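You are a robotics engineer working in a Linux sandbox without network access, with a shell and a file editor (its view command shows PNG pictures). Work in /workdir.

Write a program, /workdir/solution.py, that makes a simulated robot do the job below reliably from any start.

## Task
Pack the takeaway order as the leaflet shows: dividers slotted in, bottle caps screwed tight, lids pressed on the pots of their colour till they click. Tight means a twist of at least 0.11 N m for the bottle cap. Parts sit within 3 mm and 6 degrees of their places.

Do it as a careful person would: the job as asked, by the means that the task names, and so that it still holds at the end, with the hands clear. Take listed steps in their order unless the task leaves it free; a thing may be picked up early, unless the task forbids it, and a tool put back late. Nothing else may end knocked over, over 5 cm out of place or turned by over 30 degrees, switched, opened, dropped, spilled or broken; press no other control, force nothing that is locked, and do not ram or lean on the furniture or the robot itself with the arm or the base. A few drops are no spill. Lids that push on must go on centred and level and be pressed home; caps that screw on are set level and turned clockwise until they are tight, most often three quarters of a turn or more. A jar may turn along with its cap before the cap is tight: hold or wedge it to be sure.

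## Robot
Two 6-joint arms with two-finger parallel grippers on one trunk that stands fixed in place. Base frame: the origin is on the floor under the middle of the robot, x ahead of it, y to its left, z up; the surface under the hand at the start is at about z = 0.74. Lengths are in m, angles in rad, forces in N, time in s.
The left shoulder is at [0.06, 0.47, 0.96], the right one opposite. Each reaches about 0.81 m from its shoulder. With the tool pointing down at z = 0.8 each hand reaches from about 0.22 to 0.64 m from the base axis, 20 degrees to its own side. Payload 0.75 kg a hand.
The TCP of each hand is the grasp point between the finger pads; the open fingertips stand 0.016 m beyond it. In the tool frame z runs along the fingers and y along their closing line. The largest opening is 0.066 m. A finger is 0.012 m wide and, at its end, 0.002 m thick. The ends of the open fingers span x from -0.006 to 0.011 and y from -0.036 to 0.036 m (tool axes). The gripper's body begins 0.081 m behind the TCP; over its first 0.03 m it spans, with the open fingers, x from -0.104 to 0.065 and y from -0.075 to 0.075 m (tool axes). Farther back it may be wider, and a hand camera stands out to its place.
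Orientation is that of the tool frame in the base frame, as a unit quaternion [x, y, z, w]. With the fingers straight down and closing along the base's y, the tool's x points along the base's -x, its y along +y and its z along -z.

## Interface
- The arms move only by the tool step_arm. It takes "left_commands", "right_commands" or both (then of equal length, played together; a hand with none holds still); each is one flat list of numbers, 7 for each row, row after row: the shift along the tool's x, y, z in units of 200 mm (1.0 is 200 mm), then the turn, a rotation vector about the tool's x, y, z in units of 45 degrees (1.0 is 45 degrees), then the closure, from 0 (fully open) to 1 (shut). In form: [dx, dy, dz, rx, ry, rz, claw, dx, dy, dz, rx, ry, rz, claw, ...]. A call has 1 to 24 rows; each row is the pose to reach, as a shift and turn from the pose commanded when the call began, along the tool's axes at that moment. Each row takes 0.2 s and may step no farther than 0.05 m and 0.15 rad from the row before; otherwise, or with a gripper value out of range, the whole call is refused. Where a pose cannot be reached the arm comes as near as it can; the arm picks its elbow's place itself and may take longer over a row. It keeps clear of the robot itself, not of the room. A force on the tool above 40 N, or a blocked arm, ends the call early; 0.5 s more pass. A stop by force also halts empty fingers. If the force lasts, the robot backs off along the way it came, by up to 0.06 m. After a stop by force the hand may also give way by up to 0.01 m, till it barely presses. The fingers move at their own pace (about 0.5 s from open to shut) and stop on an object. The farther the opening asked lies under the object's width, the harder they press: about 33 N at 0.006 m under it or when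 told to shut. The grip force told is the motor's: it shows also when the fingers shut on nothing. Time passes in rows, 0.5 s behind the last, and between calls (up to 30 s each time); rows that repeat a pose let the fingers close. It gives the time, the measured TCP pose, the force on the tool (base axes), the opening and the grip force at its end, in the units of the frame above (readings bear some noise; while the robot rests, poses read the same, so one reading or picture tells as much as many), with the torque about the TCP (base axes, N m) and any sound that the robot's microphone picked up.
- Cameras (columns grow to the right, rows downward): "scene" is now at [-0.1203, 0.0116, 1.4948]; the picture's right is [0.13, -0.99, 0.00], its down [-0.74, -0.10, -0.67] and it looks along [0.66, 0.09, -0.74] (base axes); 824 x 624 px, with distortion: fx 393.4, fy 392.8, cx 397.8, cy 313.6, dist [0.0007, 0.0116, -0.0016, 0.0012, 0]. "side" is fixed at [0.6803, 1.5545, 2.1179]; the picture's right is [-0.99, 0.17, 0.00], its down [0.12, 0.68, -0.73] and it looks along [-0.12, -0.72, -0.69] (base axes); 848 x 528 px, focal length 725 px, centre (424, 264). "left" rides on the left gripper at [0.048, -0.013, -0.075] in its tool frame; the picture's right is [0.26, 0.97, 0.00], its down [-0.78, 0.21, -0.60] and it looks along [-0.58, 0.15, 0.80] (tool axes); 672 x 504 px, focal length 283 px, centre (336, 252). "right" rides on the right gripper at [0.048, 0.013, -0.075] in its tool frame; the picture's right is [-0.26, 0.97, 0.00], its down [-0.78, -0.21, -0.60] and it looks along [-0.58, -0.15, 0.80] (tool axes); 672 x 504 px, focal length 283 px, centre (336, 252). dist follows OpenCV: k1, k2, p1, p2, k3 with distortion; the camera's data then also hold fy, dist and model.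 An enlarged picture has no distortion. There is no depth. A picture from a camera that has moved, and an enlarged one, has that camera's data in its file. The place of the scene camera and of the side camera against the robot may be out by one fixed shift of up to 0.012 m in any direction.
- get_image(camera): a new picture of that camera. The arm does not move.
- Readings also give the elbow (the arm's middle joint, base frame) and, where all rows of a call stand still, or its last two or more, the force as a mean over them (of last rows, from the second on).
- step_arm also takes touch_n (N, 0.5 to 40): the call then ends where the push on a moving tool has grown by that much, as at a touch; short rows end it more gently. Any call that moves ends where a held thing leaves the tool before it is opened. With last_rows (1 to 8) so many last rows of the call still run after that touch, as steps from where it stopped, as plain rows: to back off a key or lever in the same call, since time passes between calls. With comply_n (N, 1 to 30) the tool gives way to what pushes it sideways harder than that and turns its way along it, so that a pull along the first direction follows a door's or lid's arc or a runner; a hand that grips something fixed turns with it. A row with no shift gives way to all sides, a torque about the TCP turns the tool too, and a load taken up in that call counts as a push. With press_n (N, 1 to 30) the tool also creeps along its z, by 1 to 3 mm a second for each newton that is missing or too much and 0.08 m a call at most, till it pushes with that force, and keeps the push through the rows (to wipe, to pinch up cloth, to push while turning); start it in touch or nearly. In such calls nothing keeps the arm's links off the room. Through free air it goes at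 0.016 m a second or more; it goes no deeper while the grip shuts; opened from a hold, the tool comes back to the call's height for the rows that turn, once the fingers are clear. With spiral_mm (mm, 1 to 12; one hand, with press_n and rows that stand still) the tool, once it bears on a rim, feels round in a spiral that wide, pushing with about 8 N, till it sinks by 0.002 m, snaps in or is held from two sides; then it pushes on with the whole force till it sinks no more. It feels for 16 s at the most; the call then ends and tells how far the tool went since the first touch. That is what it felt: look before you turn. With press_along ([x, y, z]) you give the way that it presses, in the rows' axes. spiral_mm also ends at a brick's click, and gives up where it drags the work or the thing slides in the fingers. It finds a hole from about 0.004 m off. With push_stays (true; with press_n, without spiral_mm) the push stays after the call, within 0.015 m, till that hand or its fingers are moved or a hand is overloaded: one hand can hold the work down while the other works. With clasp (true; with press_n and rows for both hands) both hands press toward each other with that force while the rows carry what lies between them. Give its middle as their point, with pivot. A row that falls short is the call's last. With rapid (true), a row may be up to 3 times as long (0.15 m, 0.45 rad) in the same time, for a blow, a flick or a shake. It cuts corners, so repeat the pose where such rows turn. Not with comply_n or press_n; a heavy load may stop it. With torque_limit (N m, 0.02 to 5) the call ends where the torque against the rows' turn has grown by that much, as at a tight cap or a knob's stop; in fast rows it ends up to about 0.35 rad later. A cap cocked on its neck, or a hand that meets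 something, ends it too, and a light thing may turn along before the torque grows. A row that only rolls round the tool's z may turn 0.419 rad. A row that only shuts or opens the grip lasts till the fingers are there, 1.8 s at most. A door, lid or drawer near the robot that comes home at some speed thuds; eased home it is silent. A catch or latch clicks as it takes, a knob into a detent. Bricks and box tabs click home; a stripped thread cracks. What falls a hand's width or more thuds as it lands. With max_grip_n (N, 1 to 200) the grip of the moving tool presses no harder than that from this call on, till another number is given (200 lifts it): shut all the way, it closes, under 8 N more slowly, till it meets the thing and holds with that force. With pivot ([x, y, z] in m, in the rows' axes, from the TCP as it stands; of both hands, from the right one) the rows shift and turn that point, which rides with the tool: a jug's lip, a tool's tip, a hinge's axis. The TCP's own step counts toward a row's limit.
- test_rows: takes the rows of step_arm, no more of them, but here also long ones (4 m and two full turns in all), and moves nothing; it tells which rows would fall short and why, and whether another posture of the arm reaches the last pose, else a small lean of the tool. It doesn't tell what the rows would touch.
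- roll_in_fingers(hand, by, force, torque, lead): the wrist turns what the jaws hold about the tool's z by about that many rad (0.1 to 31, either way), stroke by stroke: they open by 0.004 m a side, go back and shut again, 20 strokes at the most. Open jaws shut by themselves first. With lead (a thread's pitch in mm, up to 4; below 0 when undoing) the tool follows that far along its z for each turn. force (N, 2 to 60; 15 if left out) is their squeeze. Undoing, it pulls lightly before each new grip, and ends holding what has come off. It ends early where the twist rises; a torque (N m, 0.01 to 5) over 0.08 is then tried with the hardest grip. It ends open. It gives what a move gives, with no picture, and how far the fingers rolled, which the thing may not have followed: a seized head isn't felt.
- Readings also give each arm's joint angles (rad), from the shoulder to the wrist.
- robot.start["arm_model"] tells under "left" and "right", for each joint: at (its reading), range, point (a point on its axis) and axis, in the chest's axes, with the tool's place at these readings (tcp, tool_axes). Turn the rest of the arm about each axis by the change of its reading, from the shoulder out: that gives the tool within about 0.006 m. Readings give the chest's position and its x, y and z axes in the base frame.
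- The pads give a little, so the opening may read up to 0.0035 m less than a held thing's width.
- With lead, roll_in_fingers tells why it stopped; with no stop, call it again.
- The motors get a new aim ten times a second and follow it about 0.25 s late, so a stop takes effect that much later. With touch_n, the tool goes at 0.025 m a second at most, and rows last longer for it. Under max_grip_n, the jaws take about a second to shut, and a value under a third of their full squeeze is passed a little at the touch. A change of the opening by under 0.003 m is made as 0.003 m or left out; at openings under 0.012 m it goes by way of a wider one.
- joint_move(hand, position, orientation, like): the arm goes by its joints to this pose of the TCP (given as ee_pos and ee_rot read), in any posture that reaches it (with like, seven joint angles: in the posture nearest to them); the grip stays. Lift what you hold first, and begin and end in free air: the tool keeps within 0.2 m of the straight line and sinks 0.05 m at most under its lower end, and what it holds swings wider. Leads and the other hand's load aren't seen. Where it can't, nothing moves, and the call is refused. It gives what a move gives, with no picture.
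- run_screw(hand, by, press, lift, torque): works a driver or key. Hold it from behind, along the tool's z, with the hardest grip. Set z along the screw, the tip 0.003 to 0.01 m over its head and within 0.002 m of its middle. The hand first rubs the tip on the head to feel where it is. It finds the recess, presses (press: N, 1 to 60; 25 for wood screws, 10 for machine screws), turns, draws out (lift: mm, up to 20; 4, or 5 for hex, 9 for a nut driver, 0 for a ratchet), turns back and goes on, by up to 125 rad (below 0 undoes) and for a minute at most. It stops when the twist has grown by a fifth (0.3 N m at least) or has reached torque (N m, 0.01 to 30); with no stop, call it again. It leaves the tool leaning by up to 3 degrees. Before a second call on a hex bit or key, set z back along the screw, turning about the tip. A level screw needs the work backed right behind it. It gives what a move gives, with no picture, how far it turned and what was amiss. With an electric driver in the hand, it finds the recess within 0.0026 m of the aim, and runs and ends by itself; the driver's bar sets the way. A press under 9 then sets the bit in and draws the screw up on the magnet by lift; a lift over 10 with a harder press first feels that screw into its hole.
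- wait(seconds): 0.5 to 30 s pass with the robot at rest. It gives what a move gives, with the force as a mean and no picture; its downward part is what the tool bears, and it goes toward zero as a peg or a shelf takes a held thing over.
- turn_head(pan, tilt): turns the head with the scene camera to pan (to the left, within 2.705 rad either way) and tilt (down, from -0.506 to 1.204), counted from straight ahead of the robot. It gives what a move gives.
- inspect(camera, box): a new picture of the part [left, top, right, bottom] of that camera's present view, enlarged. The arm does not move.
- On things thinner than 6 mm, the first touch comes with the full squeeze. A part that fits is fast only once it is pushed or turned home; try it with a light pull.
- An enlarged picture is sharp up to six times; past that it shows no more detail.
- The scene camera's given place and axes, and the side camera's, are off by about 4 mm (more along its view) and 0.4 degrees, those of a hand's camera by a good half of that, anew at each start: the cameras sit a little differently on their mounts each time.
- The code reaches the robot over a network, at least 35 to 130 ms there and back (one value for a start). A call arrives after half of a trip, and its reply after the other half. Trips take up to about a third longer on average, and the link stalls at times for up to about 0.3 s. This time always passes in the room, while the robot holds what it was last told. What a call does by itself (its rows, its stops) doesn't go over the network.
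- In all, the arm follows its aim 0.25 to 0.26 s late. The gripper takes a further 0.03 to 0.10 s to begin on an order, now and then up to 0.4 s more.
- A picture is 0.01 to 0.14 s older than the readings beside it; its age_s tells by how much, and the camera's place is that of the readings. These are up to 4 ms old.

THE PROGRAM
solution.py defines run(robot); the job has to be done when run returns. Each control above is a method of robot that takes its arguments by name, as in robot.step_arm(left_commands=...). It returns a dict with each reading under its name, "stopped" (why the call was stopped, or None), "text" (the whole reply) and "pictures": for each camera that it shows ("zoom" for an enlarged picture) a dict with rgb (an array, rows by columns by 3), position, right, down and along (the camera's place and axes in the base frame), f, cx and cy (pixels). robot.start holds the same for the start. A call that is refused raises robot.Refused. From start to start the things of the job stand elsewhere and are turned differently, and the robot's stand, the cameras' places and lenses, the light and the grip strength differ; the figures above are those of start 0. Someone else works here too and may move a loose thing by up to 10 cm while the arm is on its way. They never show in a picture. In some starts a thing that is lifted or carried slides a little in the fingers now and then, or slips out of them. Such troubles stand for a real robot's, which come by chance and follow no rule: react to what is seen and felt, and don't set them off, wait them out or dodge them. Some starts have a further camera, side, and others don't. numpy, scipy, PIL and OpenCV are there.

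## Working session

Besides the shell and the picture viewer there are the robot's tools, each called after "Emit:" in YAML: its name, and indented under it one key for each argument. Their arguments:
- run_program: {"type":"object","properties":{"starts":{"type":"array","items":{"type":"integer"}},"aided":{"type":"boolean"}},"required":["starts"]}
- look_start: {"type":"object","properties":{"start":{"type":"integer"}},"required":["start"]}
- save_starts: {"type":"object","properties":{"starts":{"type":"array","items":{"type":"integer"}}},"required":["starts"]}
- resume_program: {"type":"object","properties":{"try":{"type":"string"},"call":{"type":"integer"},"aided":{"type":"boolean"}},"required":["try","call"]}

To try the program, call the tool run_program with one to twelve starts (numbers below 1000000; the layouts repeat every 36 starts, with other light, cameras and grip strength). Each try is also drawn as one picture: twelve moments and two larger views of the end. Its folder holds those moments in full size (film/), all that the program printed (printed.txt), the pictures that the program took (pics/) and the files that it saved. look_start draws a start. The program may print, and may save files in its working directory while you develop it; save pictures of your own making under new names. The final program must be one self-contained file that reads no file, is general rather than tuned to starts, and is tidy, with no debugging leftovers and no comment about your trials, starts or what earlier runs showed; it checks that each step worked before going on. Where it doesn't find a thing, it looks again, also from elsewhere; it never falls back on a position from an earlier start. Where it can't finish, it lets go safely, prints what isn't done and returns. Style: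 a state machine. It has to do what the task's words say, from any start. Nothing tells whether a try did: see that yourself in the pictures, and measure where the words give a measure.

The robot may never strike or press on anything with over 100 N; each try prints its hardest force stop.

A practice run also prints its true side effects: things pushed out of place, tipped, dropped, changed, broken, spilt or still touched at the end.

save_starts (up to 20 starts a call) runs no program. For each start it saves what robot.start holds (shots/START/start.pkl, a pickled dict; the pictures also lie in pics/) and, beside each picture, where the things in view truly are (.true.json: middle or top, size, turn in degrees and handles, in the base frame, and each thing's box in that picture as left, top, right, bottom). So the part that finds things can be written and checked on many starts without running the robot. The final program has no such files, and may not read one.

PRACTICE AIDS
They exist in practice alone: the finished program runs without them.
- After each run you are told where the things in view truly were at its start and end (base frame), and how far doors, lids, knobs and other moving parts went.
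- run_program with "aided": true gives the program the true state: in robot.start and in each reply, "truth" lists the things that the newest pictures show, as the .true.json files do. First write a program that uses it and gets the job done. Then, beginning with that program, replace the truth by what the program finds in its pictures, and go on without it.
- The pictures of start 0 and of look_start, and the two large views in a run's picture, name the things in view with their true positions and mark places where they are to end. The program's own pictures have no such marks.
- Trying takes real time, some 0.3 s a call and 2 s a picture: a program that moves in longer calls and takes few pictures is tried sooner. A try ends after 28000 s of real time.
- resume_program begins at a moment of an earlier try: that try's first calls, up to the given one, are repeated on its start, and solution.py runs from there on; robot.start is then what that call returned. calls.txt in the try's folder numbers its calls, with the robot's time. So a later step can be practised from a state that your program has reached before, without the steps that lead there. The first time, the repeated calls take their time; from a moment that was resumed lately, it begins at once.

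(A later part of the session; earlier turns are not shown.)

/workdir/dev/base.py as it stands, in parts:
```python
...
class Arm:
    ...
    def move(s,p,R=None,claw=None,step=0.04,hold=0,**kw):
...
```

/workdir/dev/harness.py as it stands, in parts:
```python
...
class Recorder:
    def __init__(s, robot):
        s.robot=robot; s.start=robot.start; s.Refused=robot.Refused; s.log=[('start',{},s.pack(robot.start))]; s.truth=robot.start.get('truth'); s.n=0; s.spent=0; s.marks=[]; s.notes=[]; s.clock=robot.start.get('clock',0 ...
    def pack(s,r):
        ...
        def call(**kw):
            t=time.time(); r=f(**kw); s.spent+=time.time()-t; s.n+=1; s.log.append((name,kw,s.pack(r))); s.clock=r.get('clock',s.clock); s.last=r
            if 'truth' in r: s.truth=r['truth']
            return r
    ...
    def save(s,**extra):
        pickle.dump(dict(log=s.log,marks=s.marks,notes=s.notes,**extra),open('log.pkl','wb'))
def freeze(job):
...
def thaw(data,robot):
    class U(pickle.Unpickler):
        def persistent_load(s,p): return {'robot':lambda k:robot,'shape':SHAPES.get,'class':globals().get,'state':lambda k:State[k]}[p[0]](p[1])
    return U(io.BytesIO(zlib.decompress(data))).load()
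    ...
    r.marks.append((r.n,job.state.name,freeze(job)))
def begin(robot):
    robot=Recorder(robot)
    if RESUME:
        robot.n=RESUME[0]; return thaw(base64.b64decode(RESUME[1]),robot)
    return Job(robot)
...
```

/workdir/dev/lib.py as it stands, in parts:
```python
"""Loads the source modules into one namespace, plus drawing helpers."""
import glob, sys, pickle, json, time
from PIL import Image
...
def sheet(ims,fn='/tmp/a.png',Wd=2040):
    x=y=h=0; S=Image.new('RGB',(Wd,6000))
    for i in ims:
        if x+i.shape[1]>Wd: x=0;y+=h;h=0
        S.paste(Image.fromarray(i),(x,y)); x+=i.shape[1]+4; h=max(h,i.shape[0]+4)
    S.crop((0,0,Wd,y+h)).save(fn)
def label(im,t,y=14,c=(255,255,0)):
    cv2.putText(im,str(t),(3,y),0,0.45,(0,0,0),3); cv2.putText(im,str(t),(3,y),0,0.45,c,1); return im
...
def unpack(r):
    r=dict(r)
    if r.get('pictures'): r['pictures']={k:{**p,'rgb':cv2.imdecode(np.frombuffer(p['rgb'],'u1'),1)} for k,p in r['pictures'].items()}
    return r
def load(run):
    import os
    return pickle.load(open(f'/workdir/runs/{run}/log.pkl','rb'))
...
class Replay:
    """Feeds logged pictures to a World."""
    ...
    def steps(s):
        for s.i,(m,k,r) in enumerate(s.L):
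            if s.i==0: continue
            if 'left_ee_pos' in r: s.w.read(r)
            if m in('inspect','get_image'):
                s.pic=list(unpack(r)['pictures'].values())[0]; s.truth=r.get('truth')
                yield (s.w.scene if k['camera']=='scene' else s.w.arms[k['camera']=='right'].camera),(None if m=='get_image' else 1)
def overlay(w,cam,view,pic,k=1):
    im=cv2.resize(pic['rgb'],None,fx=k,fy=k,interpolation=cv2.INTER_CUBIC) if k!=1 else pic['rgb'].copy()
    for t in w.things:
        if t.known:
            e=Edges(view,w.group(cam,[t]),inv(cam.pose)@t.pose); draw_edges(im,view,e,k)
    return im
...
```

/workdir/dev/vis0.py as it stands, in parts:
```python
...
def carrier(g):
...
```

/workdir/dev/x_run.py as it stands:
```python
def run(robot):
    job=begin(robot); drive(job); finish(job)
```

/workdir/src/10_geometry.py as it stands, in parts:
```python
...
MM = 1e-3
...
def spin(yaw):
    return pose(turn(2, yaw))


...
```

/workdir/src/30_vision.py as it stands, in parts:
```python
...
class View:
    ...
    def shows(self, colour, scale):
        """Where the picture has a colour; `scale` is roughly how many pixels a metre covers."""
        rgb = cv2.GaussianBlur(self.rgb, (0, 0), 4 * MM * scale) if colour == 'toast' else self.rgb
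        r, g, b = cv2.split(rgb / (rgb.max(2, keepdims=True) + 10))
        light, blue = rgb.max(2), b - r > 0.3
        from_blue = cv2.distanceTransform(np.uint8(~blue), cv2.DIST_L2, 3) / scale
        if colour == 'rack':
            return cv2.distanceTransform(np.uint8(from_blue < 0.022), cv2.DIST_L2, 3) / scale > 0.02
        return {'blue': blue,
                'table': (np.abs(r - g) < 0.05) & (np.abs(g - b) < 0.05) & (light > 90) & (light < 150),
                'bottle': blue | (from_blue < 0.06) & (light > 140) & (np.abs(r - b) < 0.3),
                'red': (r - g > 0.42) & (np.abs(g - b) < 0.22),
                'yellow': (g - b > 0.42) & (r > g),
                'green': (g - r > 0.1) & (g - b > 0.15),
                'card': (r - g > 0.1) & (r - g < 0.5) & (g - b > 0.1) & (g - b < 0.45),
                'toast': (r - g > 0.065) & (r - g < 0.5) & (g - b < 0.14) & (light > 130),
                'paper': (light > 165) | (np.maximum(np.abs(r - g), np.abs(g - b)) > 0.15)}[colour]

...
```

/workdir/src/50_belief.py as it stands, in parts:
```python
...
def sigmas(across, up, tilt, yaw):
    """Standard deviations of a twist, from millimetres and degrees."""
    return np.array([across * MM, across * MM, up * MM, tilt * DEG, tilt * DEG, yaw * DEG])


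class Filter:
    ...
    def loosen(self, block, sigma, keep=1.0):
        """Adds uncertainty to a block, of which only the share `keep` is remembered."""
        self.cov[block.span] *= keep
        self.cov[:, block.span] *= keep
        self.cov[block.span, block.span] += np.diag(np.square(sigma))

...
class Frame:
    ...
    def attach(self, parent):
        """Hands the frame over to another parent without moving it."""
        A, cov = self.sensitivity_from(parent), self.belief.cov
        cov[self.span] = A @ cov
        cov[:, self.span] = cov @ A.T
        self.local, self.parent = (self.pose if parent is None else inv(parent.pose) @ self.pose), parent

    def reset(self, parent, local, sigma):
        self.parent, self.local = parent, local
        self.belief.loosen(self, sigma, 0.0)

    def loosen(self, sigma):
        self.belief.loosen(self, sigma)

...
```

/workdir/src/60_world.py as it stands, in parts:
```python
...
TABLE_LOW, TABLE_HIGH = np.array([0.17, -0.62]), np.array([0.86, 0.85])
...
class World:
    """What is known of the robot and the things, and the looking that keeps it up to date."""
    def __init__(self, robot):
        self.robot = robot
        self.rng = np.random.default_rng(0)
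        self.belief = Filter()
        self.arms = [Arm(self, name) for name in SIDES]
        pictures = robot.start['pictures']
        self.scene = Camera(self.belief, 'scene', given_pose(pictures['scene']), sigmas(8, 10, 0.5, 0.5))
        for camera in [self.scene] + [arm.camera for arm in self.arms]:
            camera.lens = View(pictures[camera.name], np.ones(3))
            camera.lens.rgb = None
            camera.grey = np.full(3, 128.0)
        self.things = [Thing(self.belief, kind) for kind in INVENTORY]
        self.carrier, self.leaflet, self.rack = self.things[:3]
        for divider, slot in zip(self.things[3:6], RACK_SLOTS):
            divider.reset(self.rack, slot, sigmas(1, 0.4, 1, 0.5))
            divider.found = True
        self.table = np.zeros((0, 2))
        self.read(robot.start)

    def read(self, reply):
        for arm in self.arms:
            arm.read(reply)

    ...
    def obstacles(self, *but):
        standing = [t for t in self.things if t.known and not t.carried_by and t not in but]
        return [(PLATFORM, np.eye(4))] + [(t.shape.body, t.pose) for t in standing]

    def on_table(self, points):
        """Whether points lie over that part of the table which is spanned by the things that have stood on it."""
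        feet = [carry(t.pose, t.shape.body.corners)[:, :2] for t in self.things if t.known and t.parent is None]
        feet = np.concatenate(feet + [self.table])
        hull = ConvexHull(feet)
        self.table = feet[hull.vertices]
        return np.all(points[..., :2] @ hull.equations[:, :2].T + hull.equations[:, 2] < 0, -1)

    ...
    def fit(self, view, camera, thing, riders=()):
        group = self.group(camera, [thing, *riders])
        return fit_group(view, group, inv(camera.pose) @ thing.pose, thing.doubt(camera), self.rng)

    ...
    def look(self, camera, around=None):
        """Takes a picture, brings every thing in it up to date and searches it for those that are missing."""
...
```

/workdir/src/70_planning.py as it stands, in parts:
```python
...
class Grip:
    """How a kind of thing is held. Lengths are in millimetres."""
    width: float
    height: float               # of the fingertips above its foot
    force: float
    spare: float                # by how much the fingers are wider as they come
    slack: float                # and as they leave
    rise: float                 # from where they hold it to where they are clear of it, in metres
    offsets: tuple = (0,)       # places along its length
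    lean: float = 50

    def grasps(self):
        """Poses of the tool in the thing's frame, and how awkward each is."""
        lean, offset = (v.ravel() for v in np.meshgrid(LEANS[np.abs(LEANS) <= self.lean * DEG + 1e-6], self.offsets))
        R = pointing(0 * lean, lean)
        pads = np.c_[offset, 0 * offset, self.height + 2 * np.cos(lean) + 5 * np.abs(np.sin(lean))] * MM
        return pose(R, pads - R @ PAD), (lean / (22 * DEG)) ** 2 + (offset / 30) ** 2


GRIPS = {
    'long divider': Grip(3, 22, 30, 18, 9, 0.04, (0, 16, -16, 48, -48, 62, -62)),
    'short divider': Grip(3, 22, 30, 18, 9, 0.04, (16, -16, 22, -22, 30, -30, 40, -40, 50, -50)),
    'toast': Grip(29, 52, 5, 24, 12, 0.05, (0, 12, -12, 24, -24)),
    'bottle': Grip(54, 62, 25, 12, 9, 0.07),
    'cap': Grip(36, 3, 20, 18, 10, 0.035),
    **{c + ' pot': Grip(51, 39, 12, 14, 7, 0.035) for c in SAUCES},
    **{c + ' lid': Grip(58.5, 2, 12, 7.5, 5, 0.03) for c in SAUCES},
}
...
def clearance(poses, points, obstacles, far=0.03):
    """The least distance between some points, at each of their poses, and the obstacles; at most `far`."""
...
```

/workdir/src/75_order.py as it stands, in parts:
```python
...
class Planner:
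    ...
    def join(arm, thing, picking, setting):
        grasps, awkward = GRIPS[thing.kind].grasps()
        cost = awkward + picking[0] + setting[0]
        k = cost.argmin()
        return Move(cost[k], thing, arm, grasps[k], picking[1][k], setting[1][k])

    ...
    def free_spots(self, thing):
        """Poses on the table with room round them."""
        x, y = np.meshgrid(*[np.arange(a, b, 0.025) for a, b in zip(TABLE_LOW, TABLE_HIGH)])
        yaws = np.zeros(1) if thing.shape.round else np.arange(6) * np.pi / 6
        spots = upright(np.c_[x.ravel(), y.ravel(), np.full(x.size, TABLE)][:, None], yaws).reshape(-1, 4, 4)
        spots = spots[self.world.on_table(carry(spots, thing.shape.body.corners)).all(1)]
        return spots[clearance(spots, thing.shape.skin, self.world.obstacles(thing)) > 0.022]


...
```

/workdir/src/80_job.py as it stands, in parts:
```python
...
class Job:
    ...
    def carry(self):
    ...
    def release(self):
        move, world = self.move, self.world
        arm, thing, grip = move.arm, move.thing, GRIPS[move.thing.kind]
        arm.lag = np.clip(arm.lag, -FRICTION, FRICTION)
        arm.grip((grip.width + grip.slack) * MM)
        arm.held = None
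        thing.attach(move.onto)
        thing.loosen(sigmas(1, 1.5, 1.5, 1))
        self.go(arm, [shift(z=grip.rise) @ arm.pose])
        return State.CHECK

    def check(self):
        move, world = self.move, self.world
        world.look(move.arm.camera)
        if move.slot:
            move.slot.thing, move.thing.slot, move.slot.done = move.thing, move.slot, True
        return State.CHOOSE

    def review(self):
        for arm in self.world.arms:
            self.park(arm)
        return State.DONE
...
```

View /workdir/runs/009_start6/film.png

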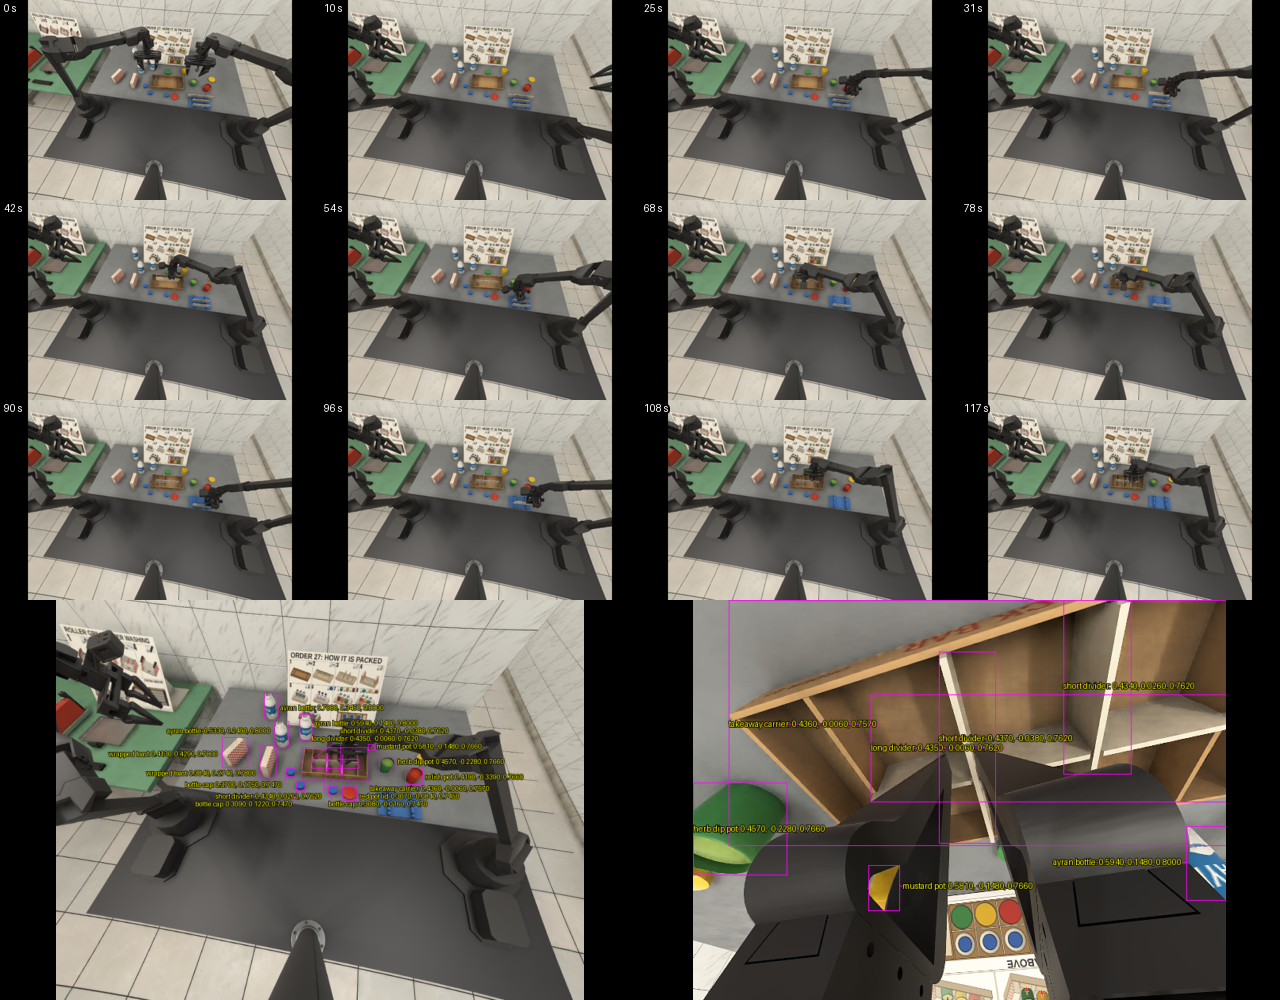

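```bash
cd /workdir && df -h . | tail -1 && python3 - <<'E'
s=open('dev/harness.py').read()
s=s.replace("s.marks=[];","s.marks=[]; s.looks=[];")
s=s.replace("marks=s.marks,","marks=s.marks,looks=s.looks,")
s=s.replace('''def begin(robot):''','''JOB=[]; _look=World.look
def logged_look(w,camera,around=None,**kw):
    if JOB: w.robot.looks.append((w.robot.n+1,camera.name,around,kw,freeze(JOB[0])))
    return _look(w,camera,around,**kw)
World.look=logged_look
def begin(robot):
    JOB.append(begin2(robot)); return JOB[0]
def begin2(robot):''')
open('dev/harness.py','w').write(s)
E
cat >> dev/lib.py <<'E'
exec(compile(open('/workdir/dev/harness.py').read(),'harness','exec'))
def relook(run,n,D=None):
    """Repeats the logged look of call n with the present code."""
    D=D or load(run); _,name,around,kw,data=[l for l in D['looks'] if l[0]==n][0]
    job=thaw(data,None); w=job.world; r=unpack(D['log'][n-D['first']][2]); pic=list(r['pictures'].values())[0]
    w.photograph=lambda c,a=None: pic; cam=w.scene if name=='scene' else w.arms[name=='right'].camera
    return job,cam,around,pic,r.get('truth')
def show(run,ns,k=1,fn='/tmp/a.png',raw=False):
    D=load(run); ims=[]
    for n in ns:
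        job,cam,around,pic,tr=relook(run,n,D); w=job.world; v=w.look(cam,around)
        im=cv2.resize(pic['rgb'],None,fx=k,fy=k,interpolation=cv2.INTER_CUBIC) if raw else overlay(w,cam,v,pic,k)
        ims.append(label(im,'%d %s %s'%(n,cam.name,job.state.name)))
        print(n,' '.join('%s:%d/%d'%(t.kind[:3]+t.kind[-1],t.fit.matched,t.fit.expected) for t in w.things if t.fit),'missing',[t.kind for t in w.things if not t.known])
    sheet(ims,fn,min(2040,sum(i.shape[1]+4 for i in ims)))
E
cat > dev/show.py <<'E'
exec(open('/workdir/dev/lib.py').read())
a=[x for x in sys.argv[2:] if x[0]!='-']; o=[x for x in sys.argv[2:] if x[0]=='-']
if not a: print([(l[0],l[1][0]) for l in load(sys.argv[1])['looks']])
else: show(sys.argv[1],list(map(int,a)),2 if '-2' in o else 1,raw='-r' in o)
E
cat > dev/resume.py <<'E'
"""resume.py RUN CALL [STATE]: writes /tmp/resume.py with the job as it was after that call."""
import sys,pickle,base64
D=pickle.load(open(f'/workdir/runs/{sys.argv[1]}/log.pkl','rb')); n=int(sys.argv[2])
m=[m for m in D['marks'] if m[0]==n and (len(sys.argv)<4 or m[1]==sys.argv[3])][0]
open('/tmp/resume.py','w').write('RESUME=(%d,%r)\n'%(n,base64.b64encode(m[2]).decode())); print(m[1],len(m[2]))
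E
python3 - <<'E'
exec(open('/workdir/dev/lib.py').read())
R=Replay('009_start9'); w=R.w; ims=[]
for cam,around in R.steps():
    v=w.look(cam,around); print([t.kind for t in w.things if not t.known])
    if R.i in(3,6,7):
        ims.append(overlay(w,cam,v,R.pic))
        if R.i==6: ims.append(np.uint8(v.shows('toast',v.f/1.0))[...,None]*R.pic['rgb'])
sheet(ims,Wd=1660)
E
cat runs/009_start6/calls.txt | sed -n '1,14p' | tr '\n' ';'; tail -2 runs/009_start6/calls.txt
```

```text
/dev/vda        252G  2.4G   79G   3% /
['toast', 'toast', 'cap', 'cap', 'cap']
['toast', 'toast', 'cap', 'cap']
['toast', 'toast', 'cap', 'cap']
['toast', 'toast']
['toast', 'toast']
['toast', 'toast']
1 5.4 s step_arm;2 10.4 s step_arm;3 10.5 s inspect;4 14.3 s inspect;5 14.8 s inspect;6 15.1 s inspect;7 15.3 s get_image;8 16.1 s get_image;9 25.0 s step_arm;10 25.0 s get_image;11 26.6 s step_arm;12 26.6 s get_image;13 27.9 s step_arm;14 28.8 s step_arm;103 117.1 s step_arm
104 117.2 s get_image
```

View /tmp/a.png

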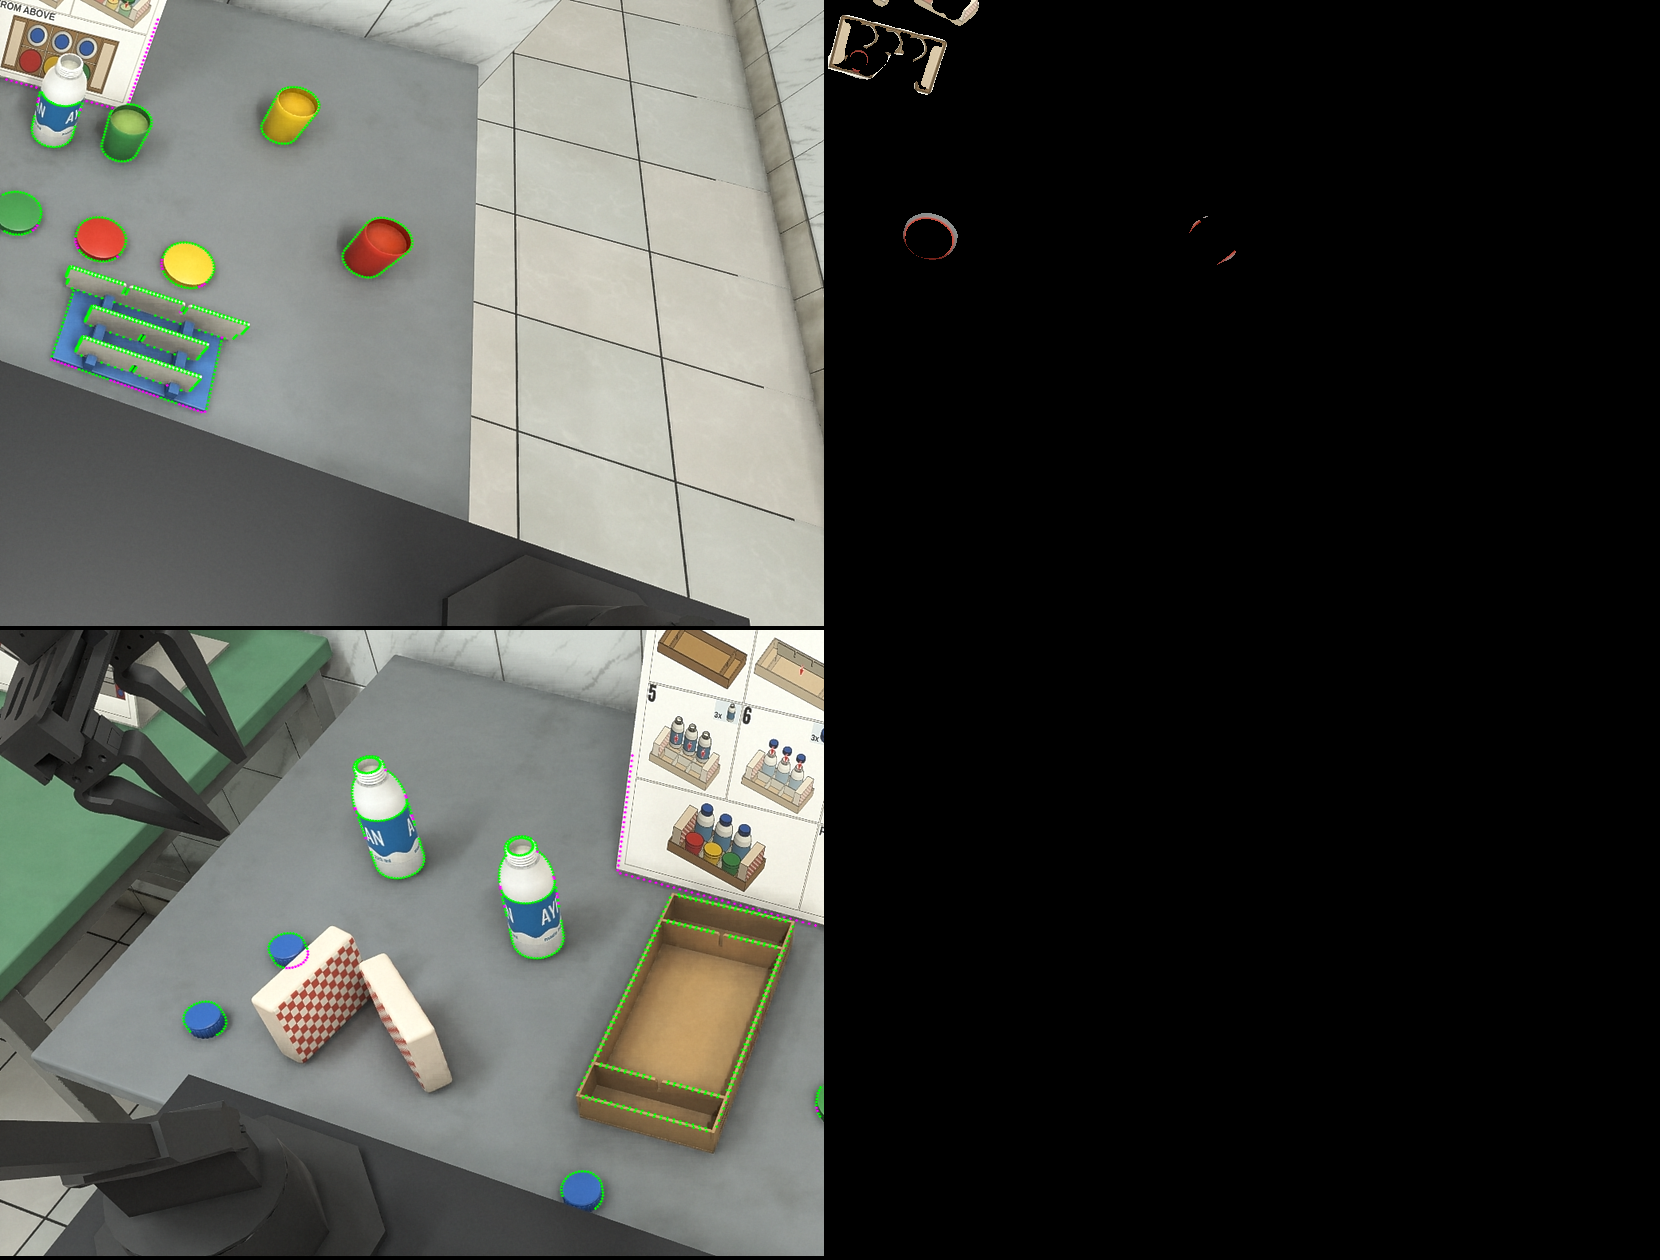

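```bash
cd /workdir && python3 - <<'E'
exec(open('/workdir/dev/lib.py').read())
R=Replay('009_start9'); w=R.w; ims=[]
for cam,around in R.steps():
    v=w.look(cam,around)
    if R.i==7:
        m=v.shows('toast',v.f/1.0); ims+=[(np.uint8(m)[...,None]*R.pic['rgb'])[260:500,220:480],R.pic['rgb'][260:500,220:480]]
        print(cam.grey)
        rgb=cv2.GaussianBlur(v.rgb,(0,0),4*MM*v.f)
        for p in((320,315),(290,345),(320,370),(400,370),(430,430),(395,400)): c=rgb[p[1],p[0]]; print(p,c.round(),(c/(c.max()+10)).round(2))
        break
sheet([cv2.resize(i,None,fx=2,fy=2) for i in ims],Wd=1050)
E
```

```text
[134.5477 139.3628 136.9595]
(320, 315) [240. 227. 213.] [0.96 0.91 0.85]
(290, 345) [241. 228. 213.] [0.96 0.91 0.85]
(320, 370) [174. 124. 110.] [0.95 0.67 0.6 ]
(400, 370) [242. 228. 213.] [0.96 0.9  0.84]
(430, 430) [182. 163. 147.] [0.95 0.85 0.77]
(395, 400) [185. 148. 136.] [0.95 0.76 0.7 ]
```

View /tmp/a.png

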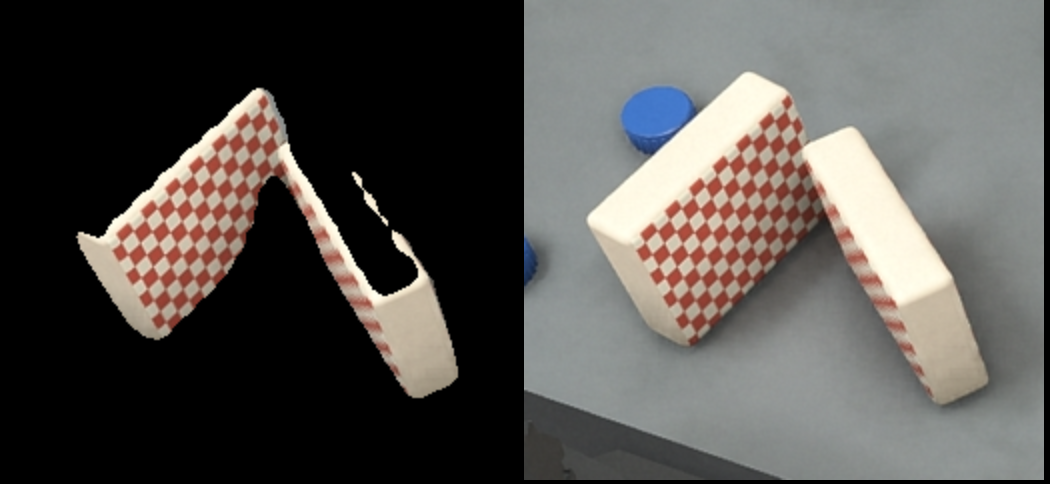

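```bash
cd /workdir && python3 - <<'E'
s=open('src/30_vision.py').read()
s=s.replace("""                'toast': (r - g > 0.065) & (r - g < 0.5) & (g - b < 0.14) & (light > 130),""","""                'toast': ((r - g > 0.06) & (light > 115) | (r - b > 0.05) & (light > 190)) & (r - g < 0.5) & (g - b < 0.14),""")
open('src/30_vision.py','w').write(s)
s=open('src/75_order.py').read()
s=s.replace('''        spots = spots[self.world.on_table(carry(spots, thing.shape.body.corners)).all(1)]
        return spots[clearance(spots, thing.shape.skin, self.world.obstacles(thing)) > 0.022]''','''        spots = spots[self.world.on_table(carry(spots, thing.shape.body.corners * [0.6, 1, 1])).all(1)]
        return spots[clearance(spots, thing.shape.skin, self.world.obstacles(thing)) > 0.01]''')
s=s.replace("np.arange(a, b, 0.025) for a, b in zip(TABLE_LOW, TABLE_HIGH)])\n        yaws","np.arange(a, b, 0.02) for a, b in zip(TABLE_LOW, TABLE_HIGH)])\n        yaws")
open('src/75_order.py','w').write(s)
s=open('src/60_world.py').read()
s=s.replace("self.table = np.zeros((0, 2))","self.table = np.array([[0.29, -0.25], [0.29, 0.25]])")
open('src/60_world.py','w').write(s)
s=open('src/80_job.py').read()
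s=s.replace('''        thing.attach(move.onto)
        thing.loosen(sigmas(1, 1.5, 1.5, 1))
''','''        if move.slot:
            world.carrier.loosen(sigmas(2, 0, 0, 1))
            thing.reset(move.onto, move.place @ spin(move.set_turn), GRIPS[thing.kind].play)
        else:
            thing.attach(None)
            thing.loosen(sigmas(1, 1.5, 1.5, 1))
''')
open('src/80_job.py','w').write(s)
s=open('src/70_planning.py').read()
s=s.replace('''    offsets: tuple = (0,) ''','''    play: np.ndarray            # standard deviations of its pose in its place
    offsets: tuple = (0,) ''')
s=s.replace("9, 0.04, (0, 16","9, 0.04, sigmas(0.5, 1, 1, 0.3), (0, 16").replace("9, 0.04, (16","9, 0.04, sigmas(0.5, 1, 2, 2), (16")
s=s.replace("12, 0.05, (0","12, 0.05, sigmas(2.5, 0.7, 1.5, 1.5), (0").replace("9, 0.07)","9, 0.07, sigmas(2, 0.5, 0.7, 1))").replace("10, 0.035)","10, 0.035, sigmas(1, 2.5, 2, 1))").replace("7, 0.035)","7, 0.035, sigmas(2, 0.5, 0.7, 1))").replace("5, 0.03)","5, 0.03, sigmas(1, 2.5, 2, 1))")
open('src/70_planning.py','w').write(s)
E
export OMP_NUM_THREADS=1 OPENBLAS_NUM_THREADS=1; (python3 /tmp/t1.py 009_start9 008_start1 008_start2 008_start3 > /tmp/o1 2>&1 &  python3 /tmp/p2.py 4 6 7 > /tmp/o2 2>&1; wait); cut -c1-400 /tmp/o1 /tmp/o2;  dev/build.sh dev/harness.py dev/x_run.py
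```

```text
4 s  ['cap', 'cap', 'cap']  | 5 s  ['cap', 'cap']  | 7 s  []  | 9 r bote:48/89   | 
 009_start9 6s mean [1.9 1.  0.  0.1] max dev [1.8 2.  0.5 0.3]
3 s  ['red pot', 'green pot', 'green lid']  | 4 s  []  | 11 l yeld:12/22   | 17 l lonr:21/44   | 23 l gred:11/16   | 27 l bote:12/24   | 43 l bote:11/24   | 49 r capp:11/18   | 89 r toat:6/22   | 
 008_start1 15s mean [-0.4 -1.5 -0.  -0.1] max dev [1.2 1.8 0.5 0.3]
3 s  ['green pot', 'toast', 'toast', 'cap']  | 4 s  ['toast']  | 6 s  []  | 
 008_start2 14s mean [-0.4  0.8 -0.   0. ] max dev [0.9 1.  0.5 0.4]
3 s  ['carrier', 'green pot', 'green lid', 'toast', 'toast', 'cap']  | 4 s  ['green pot', 'cap']  | 5 s  ['cap']  | 6 s  []  | 49 r bote:44/84   | 87 r toat:7/23   | 89 r gred:10/16   | 
 008_start3 15s mean [ 5.7  2.6 -0.1 -0.1] max dev [3.  1.6 0.7 0.3]
4 16s lor:l9@36 shr:l4@29 shr:l5@36 tot:l3@29 tot:l0@0 boe:l1@15 boe:l0@8 boe:l2@29 cap:l2@22 cap:l0@8 cap:l0@0 yet:r9@22R ret:r8@8R grt:r8@0R ret:l2@15 grt:l2@22 yet:l2@15 grd:r9@0R yed:r7@43 red:l3@15 grd:l3@22
6 15s lor:r1@8 shr:r2@15 shr:r1@8 tot:l10@29R tot:r0@0 tot:l0@0 boe:l2@29 boe:l1@15 boe:l2@29 cap:r1@15 cap:r1@22 cap:l0@8 ret:r2@22 grt:r2@15 yet:r2@15 red:r3@22 grd:r2@8 yed:r2@8
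7 8s lor:r2@15 shr:r12@43 shr:r2@8 tot:l6@0R tot:r0@0 no hand can bring the toast to its place
1727 solution.py
```

Emit:
run_program:
  starts: [6,9]
  aided: true

```text
start 6: the program ran to its end; ended at 103 s after 89 calls; force stops 0; side effects: to short is still touched; to short does not stay where it was left; picture: runs/010_start6/film.png
truly, at the start (base frame, m): takeaway carrier middle [0.433, -0.006, 0.757], turned -86.0 degrees; long divider middle [0.328, -0.281, 0.766], turned -88.0 degrees; short divider middle [0.248, -0.285, 0.766], turned -88.0 degrees; short divider middle [0.288, -0.283, 0.766], turned -88.0 degrees; ayran bottle middle [0.533, 0.249, 0.8], turned -108.0 degrees; ayran bottle middle [0.594, 0.148, 0.8], turned 123.0 degrees; ayran bottle middle [0.708, 0.345, 0.8], turned 41.0 degrees; relish pot middle [0.419, -0.339, 0.766], turned -151.0 degrees; mustard pot middle [0.581, -0.148, 0.766], turned -45.0 degrees; herb dip pot middle [0.457, -0.228, 0.766], turned 101.0 degrees; wrapped toast middle [0.384, 0.274, 0.78], turned 180.0 degrees; wrapped toast middle [0.413, 0.429, 0.78], turned 159.0 degrees; bottle cap middle [0.37, 0.175, 0.747], turned 83.0 degrees; bottle cap middle [0.308, -0.016, 0.747], turned -79.0 degrees; bottle cap middle [0.309, 0.122, 0.747], turned 29.0 degrees; red pot lid middle [0.307, -0.084, 0.745], turned -2.0 degrees
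truly, at the end (base frame, m): takeaway carrier middle [0.435, -0.004, 0.757], turned -86.0 degrees; long divider middle [0.436, -0.004, 0.762], turned -86.0 degrees; short divider middle [0.434, 0.028, 0.762], turned 4.0 degrees; short divider middle [0.437, -0.037, 0.773], turned -176.0 degrees; ayran bottle middle [0.533, 0.249, 0.8], turned -108.0 degrees; ayran bottle middle [0.594, 0.148, 0.8], turned 123.0 degrees; ayran bottle middle [0.708, 0.345, 0.8], turned 41.0 degrees; relish pot middle [0.419, -0.339, 0.766], turned -151.0 degrees; mustard pot middle [0.581, -0.148, 0.766], turned -45.0 degrees; herb dip pot middle [0.457, -0.228, 0.766], turned 101.0 degrees; wrapped toast middle [0.384, 0.274, 0.78], turned 180.0 degrees; wrapped toast middle [0.413, 0.429, 0.78], turned 159.0 degrees; bottle cap middle [0.37, 0.175, 0.747], turned 83.0 degrees; bottle cap middle [0.308, -0.016, 0.747], turned -79.0 degrees; bottle cap middle [0.309, 0.122, 0.747], turned 29.0 degrees; red pot lid middle [0.307, -0.084, 0.745], turned -2.0 degrees
set: the short divider does not go in
calls 89 clock 103.1 done 2

start 9: the program ran to its end; ended at 80 s after 61 calls; force stops 0; side effects: to short is still touched; picture: runs/010_start9/film.png
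truly, at the start (base frame, m): takeaway carrier middle [0.456, 0.255, 0.757], turned -177.0 degrees; long divider middle [0.339, -0.097, 0.766], turned -91.0 degrees; short divider middle [0.259, -0.096, 0.766], turned -91.0 degrees; short divider middle [0.299, -0.097, 0.766], turned -91.0 degrees; ayran bottle middle [0.564, 0.077, 0.8], turned 3.0 degrees; ayran bottle middle [0.506, 0.448, 0.8], turned -164.0 degrees; ayran bottle middle [0.557, 0.643, 0.8], turned 52.0 degrees; relish pot middle [0.505, -0.323, 0.766], turned -10.0 degrees; mustard pot middle [0.678, -0.203, 0.766], turned 85.0 degrees; herb dip pot middle [0.572, -0.012, 0.766], turned -116.0 degrees; wrapped toast middle [0.329, 0.496, 0.78], turned 53.0 degrees; wrapped toast middle [0.329, 0.594, 0.78], turned 170.0 degrees; bottle cap middle [0.236, 0.275, 0.747], turned -171.0 degrees; bottle cap middle [0.393, 0.681, 0.747], turned 63.0 degrees; bottle cap middle [0.282, 0.707, 0.747], turned 55.0 degrees; red pot lid middle [0.418, -0.023, 0.745], turned 155.0 degrees
truly, at the end (base frame, m): takeaway carrier middle [0.456, 0.255, 0.757], turned -177.0 degrees; long divider middle [0.457, 0.255, 0.762], turned 3.0 degrees; short divider middle [0.49, 0.256, 0.781], turned -87.0 degrees; short divider middle [0.298, -0.097, 0.766], turned -91.0 degrees; ayran bottle middle [0.564, 0.077, 0.8], turned 3.0 degrees; ayran bottle middle [0.506, 0.448, 0.8], turned -164.0 degrees; ayran bottle middle [0.557, 0.643, 0.8], turned 52.0 degrees; relish pot middle [0.505, -0.323, 0.766], turned -10.0 degrees; mustard pot middle [0.678, -0.203, 0.766], turned 85.0 degrees; herb dip pot middle [0.572, -0.012, 0.766], turned -116.0 degrees; wrapped toast middle [0.329, 0.496, 0.78], turned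 53.0 degrees; wrapped toast middle [0.329, 0.594, 0.78], turned 170.0 degrees; bottle cap middle [0.236, 0.275, 0.747], turned -171.0 degrees; bottle cap middle [0.393, 0.681, 0.747], turned 63.0 degrees; bottle cap middle [0.282, 0.707, 0.747], turned 55.0 degrees; red pot lid middle [0.418, -0.023, 0.745], turned 155.0 degrees
set: the short divider does not go in
calls 61 clock 80.0 done 1
```

```bash
cd /workdir; tail -n 9 runs/010_start6/notes.txt; tail -n 13 runs/010_start9/notes.txt; cat > dev/calls.py <<'E'
"""calls.py RUN A B: readings of the calls A..B, in mm."""
exec(open('/workdir/dev/lib.py').read())
D=load(sys.argv[1]); a,b=int(sys.argv[2]),int(sys.argv[3]); prev=None
for n in range(a,b+1):
    if n-D['first']>=len(D['log']): break
    m,k,r=D['log'][n-D['first']]
    if 'left_ee_pos' not in r: print(n,m,k['camera']); continue
    s='left' if 'left_commands' in k or k.get('hand')=='left' else 'right'; c=np.reshape(k.get(s+'_commands',[0]*7),(-1,7))
    R=Rotation.from_quat(r[s+'_ee_rot']).as_matrix()
    print(n,s[0],len(c),'cmd',(R@c[-1,:3]*200).round(1),'%.0f'%(c[-1,5]*45),'pos',(np.array(r[s+'_ee_pos'])*1000).round(1),'F',np.round(r[s+'_contact_force'],1),'Tz %.2f'%r[s+'_ft_torque'][2],'w %.1f/%.0f'%(r[s+'_grip_width']*1000,r[s+'_grip_force']),r['stopped'] or '',{x:v for x,v in k.items() if 'comm' not in x} or '',{x:v for x,v in r.items() if not re.match('left|right|chest|head|truth|pictures|text|clock|stopped',x)} or '')
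E
sed -i 's/^import glob, sys/import re, glob, sys/' dev/lib.py; python3 dev/calls.py 010_start6 76 89; python3 dev/calls.py 010_start9 48 61
```

```text
  62   74.2 SET short divider err [-1.5 -0.8  1.  -0.2  0.4 -0.2] fit 44/61
  64   76.3 RELEASE short divider  fit 44/61
  65   76.3 CHECK short divider err [-0.   0.7  0.1  0.1 -0.4  0.1] fit 82/88
  65   76.3 CHOOSE short divider right cost 1.2 lean 8 off -22 
  70   84.5 APPROACH short divider  fit 106/114
  77   90.5 GRIP short divider open 2.1 inhand [ 0.6  0.2  2.   0.6  0.  -0.1] fit 44/58
  86   99.5 CARRY short divider err [-0.3  0.  42.9 -0.2  0.2  0.1] fit 37/57
  89  103.1 SET short divider err [-1.   0.9 10.   0.1 -0.2 -0.1] fit 37/57
  89  103.1 RECOVER short divider  fit 37/57
   9   11.0 CHOOSE long divider left cost 1.5 lean 22 off 0 
  14   31.2 APPROACH long divider  fit 93/104
  19   35.6 GRIP long divider open 1.9 inhand [ 0.1 -0.   1.8 -0.2 -0.2 -0.1] fit 36/46
  29   45.7 CARRY long divider err [-0.7  0.5 40.1 -0.1  0.1  0.1] fit 40/45
  34   51.2 SET long divider err [-0.   0.4 -0.1  0.1 -0.2  0. ] fit 40/45
  36   53.4 RELEASE long divider  fit 40/45
  37   53.4 CHECK long divider err [ 0.1 -0.2  0.2  0.1  0.2 -0. ] fit 83/95
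  37   53.4 CHOOSE short divider left cost 1.0 lean 8 off -22 
  42   61.2 APPROACH short divider  fit 106/114
  50   68.2 GRIP short divider open 2.2 inhand [-0.3  0.1  2.   0.3 -0.  -0.1] fit 45/51
  58   76.3 CARRY short divider err [-0.  -0.  43.3 -0.   0.2  0. ] fit 42/51
  61   80.0 SET short divider err [ 2.8  3.  23.1  0.7 -1.  -0. ] fit 42/51
  61   80.0 RECOVER short divider  fit 42/51
76 r 3 cmd [ 3.   1.1 37. ] -0 pos [ 289.3 -306.4  814.4] F [-0.7 -1.1 -8.6] Tz -0.11 w 2.1/32   
77 get_image right
78 r 2 cmd [ 0.  -0.1 10.4] -0 pos [ 289.4 -306.3  825.4] F [-1.1 -1.5 -9.5] Tz -0.08 w 2.1/32   
79 r 21 cmd [ 262.4 -122.9    9.9] 88 pos [420.6 -46.3 838.8] F [-11.4 -15.5  -0.3] Tz 0.06 w 2.1/32   
80 get_image right
81 r 1 cmd [ -2.8   0.7 -17.2] -0 pos [421.3 -42.4 826.1] F [3.8 3.1 3.7] Tz 0.00 w 2.1/33   
82 r 1 cmd [ 1.3 -0.8  9. ] 0 pos [417.8 -44.9 819.1] F [11.5 17.3 -3.1] Tz -0.03 w 2.1/32   
83 r 1 cmd [ 4.   3.6 10.3] 0 pos [419.4 -43.8 822.7] F [-0.3  0.7 -8. ] Tz 0.04 w 2.1/32   
84 inspect scene
85 inspect left
86 get_image right
87 r 1 cmd [-1.2 -1.6 -4.4] 0 pos [419.8 -43.5 822.9] F [14.8 19.4 -4.8] Tz -0.06 w 2.1/32   
88 r 1 cmd [ -3.2  -4.3 -31.6] -0 pos [420.5 -43.2 810.1] F [2.  1.7 6.9] Tz -0.06 w 2.1/32   
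89 r 3 cmd [ -2.4  -2.7 -29.3] 0 pos [418.5 -43.2 789.6] F [-4.6 -5.5 14.8] Tz -0.06 w 2.1/32   
48 l 1 cmd [-0.  0. -0.] -0 pos [266.5 -66.8 780.3] F [-5.7 14.8  3.4] Tz 0.02 w 2.2/33  {'max_grip_n': 30} 
49 l 3 cmd [ 2.2 -3.4 45.8] -0 pos [266.4 -66.2 807.4] F [ 1.3 -2.9 -8. ] Tz 0.04 w 2.2/33   
50 get_image left
51 l 3 cmd [ 0.5 -1.1 41.7] -0 pos [267.3 -67.  851.2] F [ 1.  -3.2 -6.7] Tz -0.03 w 2.2/33   
52 l 20 cmd [195.9 361.3 -40.6] -3 pos [483.7 278.9 838.2] F [14.1 -4.7 -3.9] Tz -0.06 w 2.2/33   
53 get_image left
54 l 1 cmd [  5.6   0.  -22. ] 0 pos [487.6 279.  827.1] F [-9.9  3.9  2.2] Tz -0.02 w 2.2/33   
55 l 1 cmd [-3.2  3.8 -5.6] 0 pos [488.2 280.  823.1] F [-2.6  0.3  2.5] Tz 0.07 w 2.2/33   
56 inspect scene
57 inspect right
58 get_image left
59 l 1 cmd [-0.4  0.2 -3.8] -0 pos [488.  280.4 820.1] F [ 1.8 -0.9  5.4] Tz 0.00 w 2.2/33   
60 l 1 cmd [  0.3  -0.4 -10.2] 0 pos [488.3 281.2 811. ] F [ 0.7 -0.2  7.1] Tz -0.10 w 2.2/33   
61 l 3 cmd [ -2.   -1.9 -29.3] 0 pos [490.8 277.9 802.4] F [-15.1   5.8  32.3] Tz -0.08 w 2.2/33   
```

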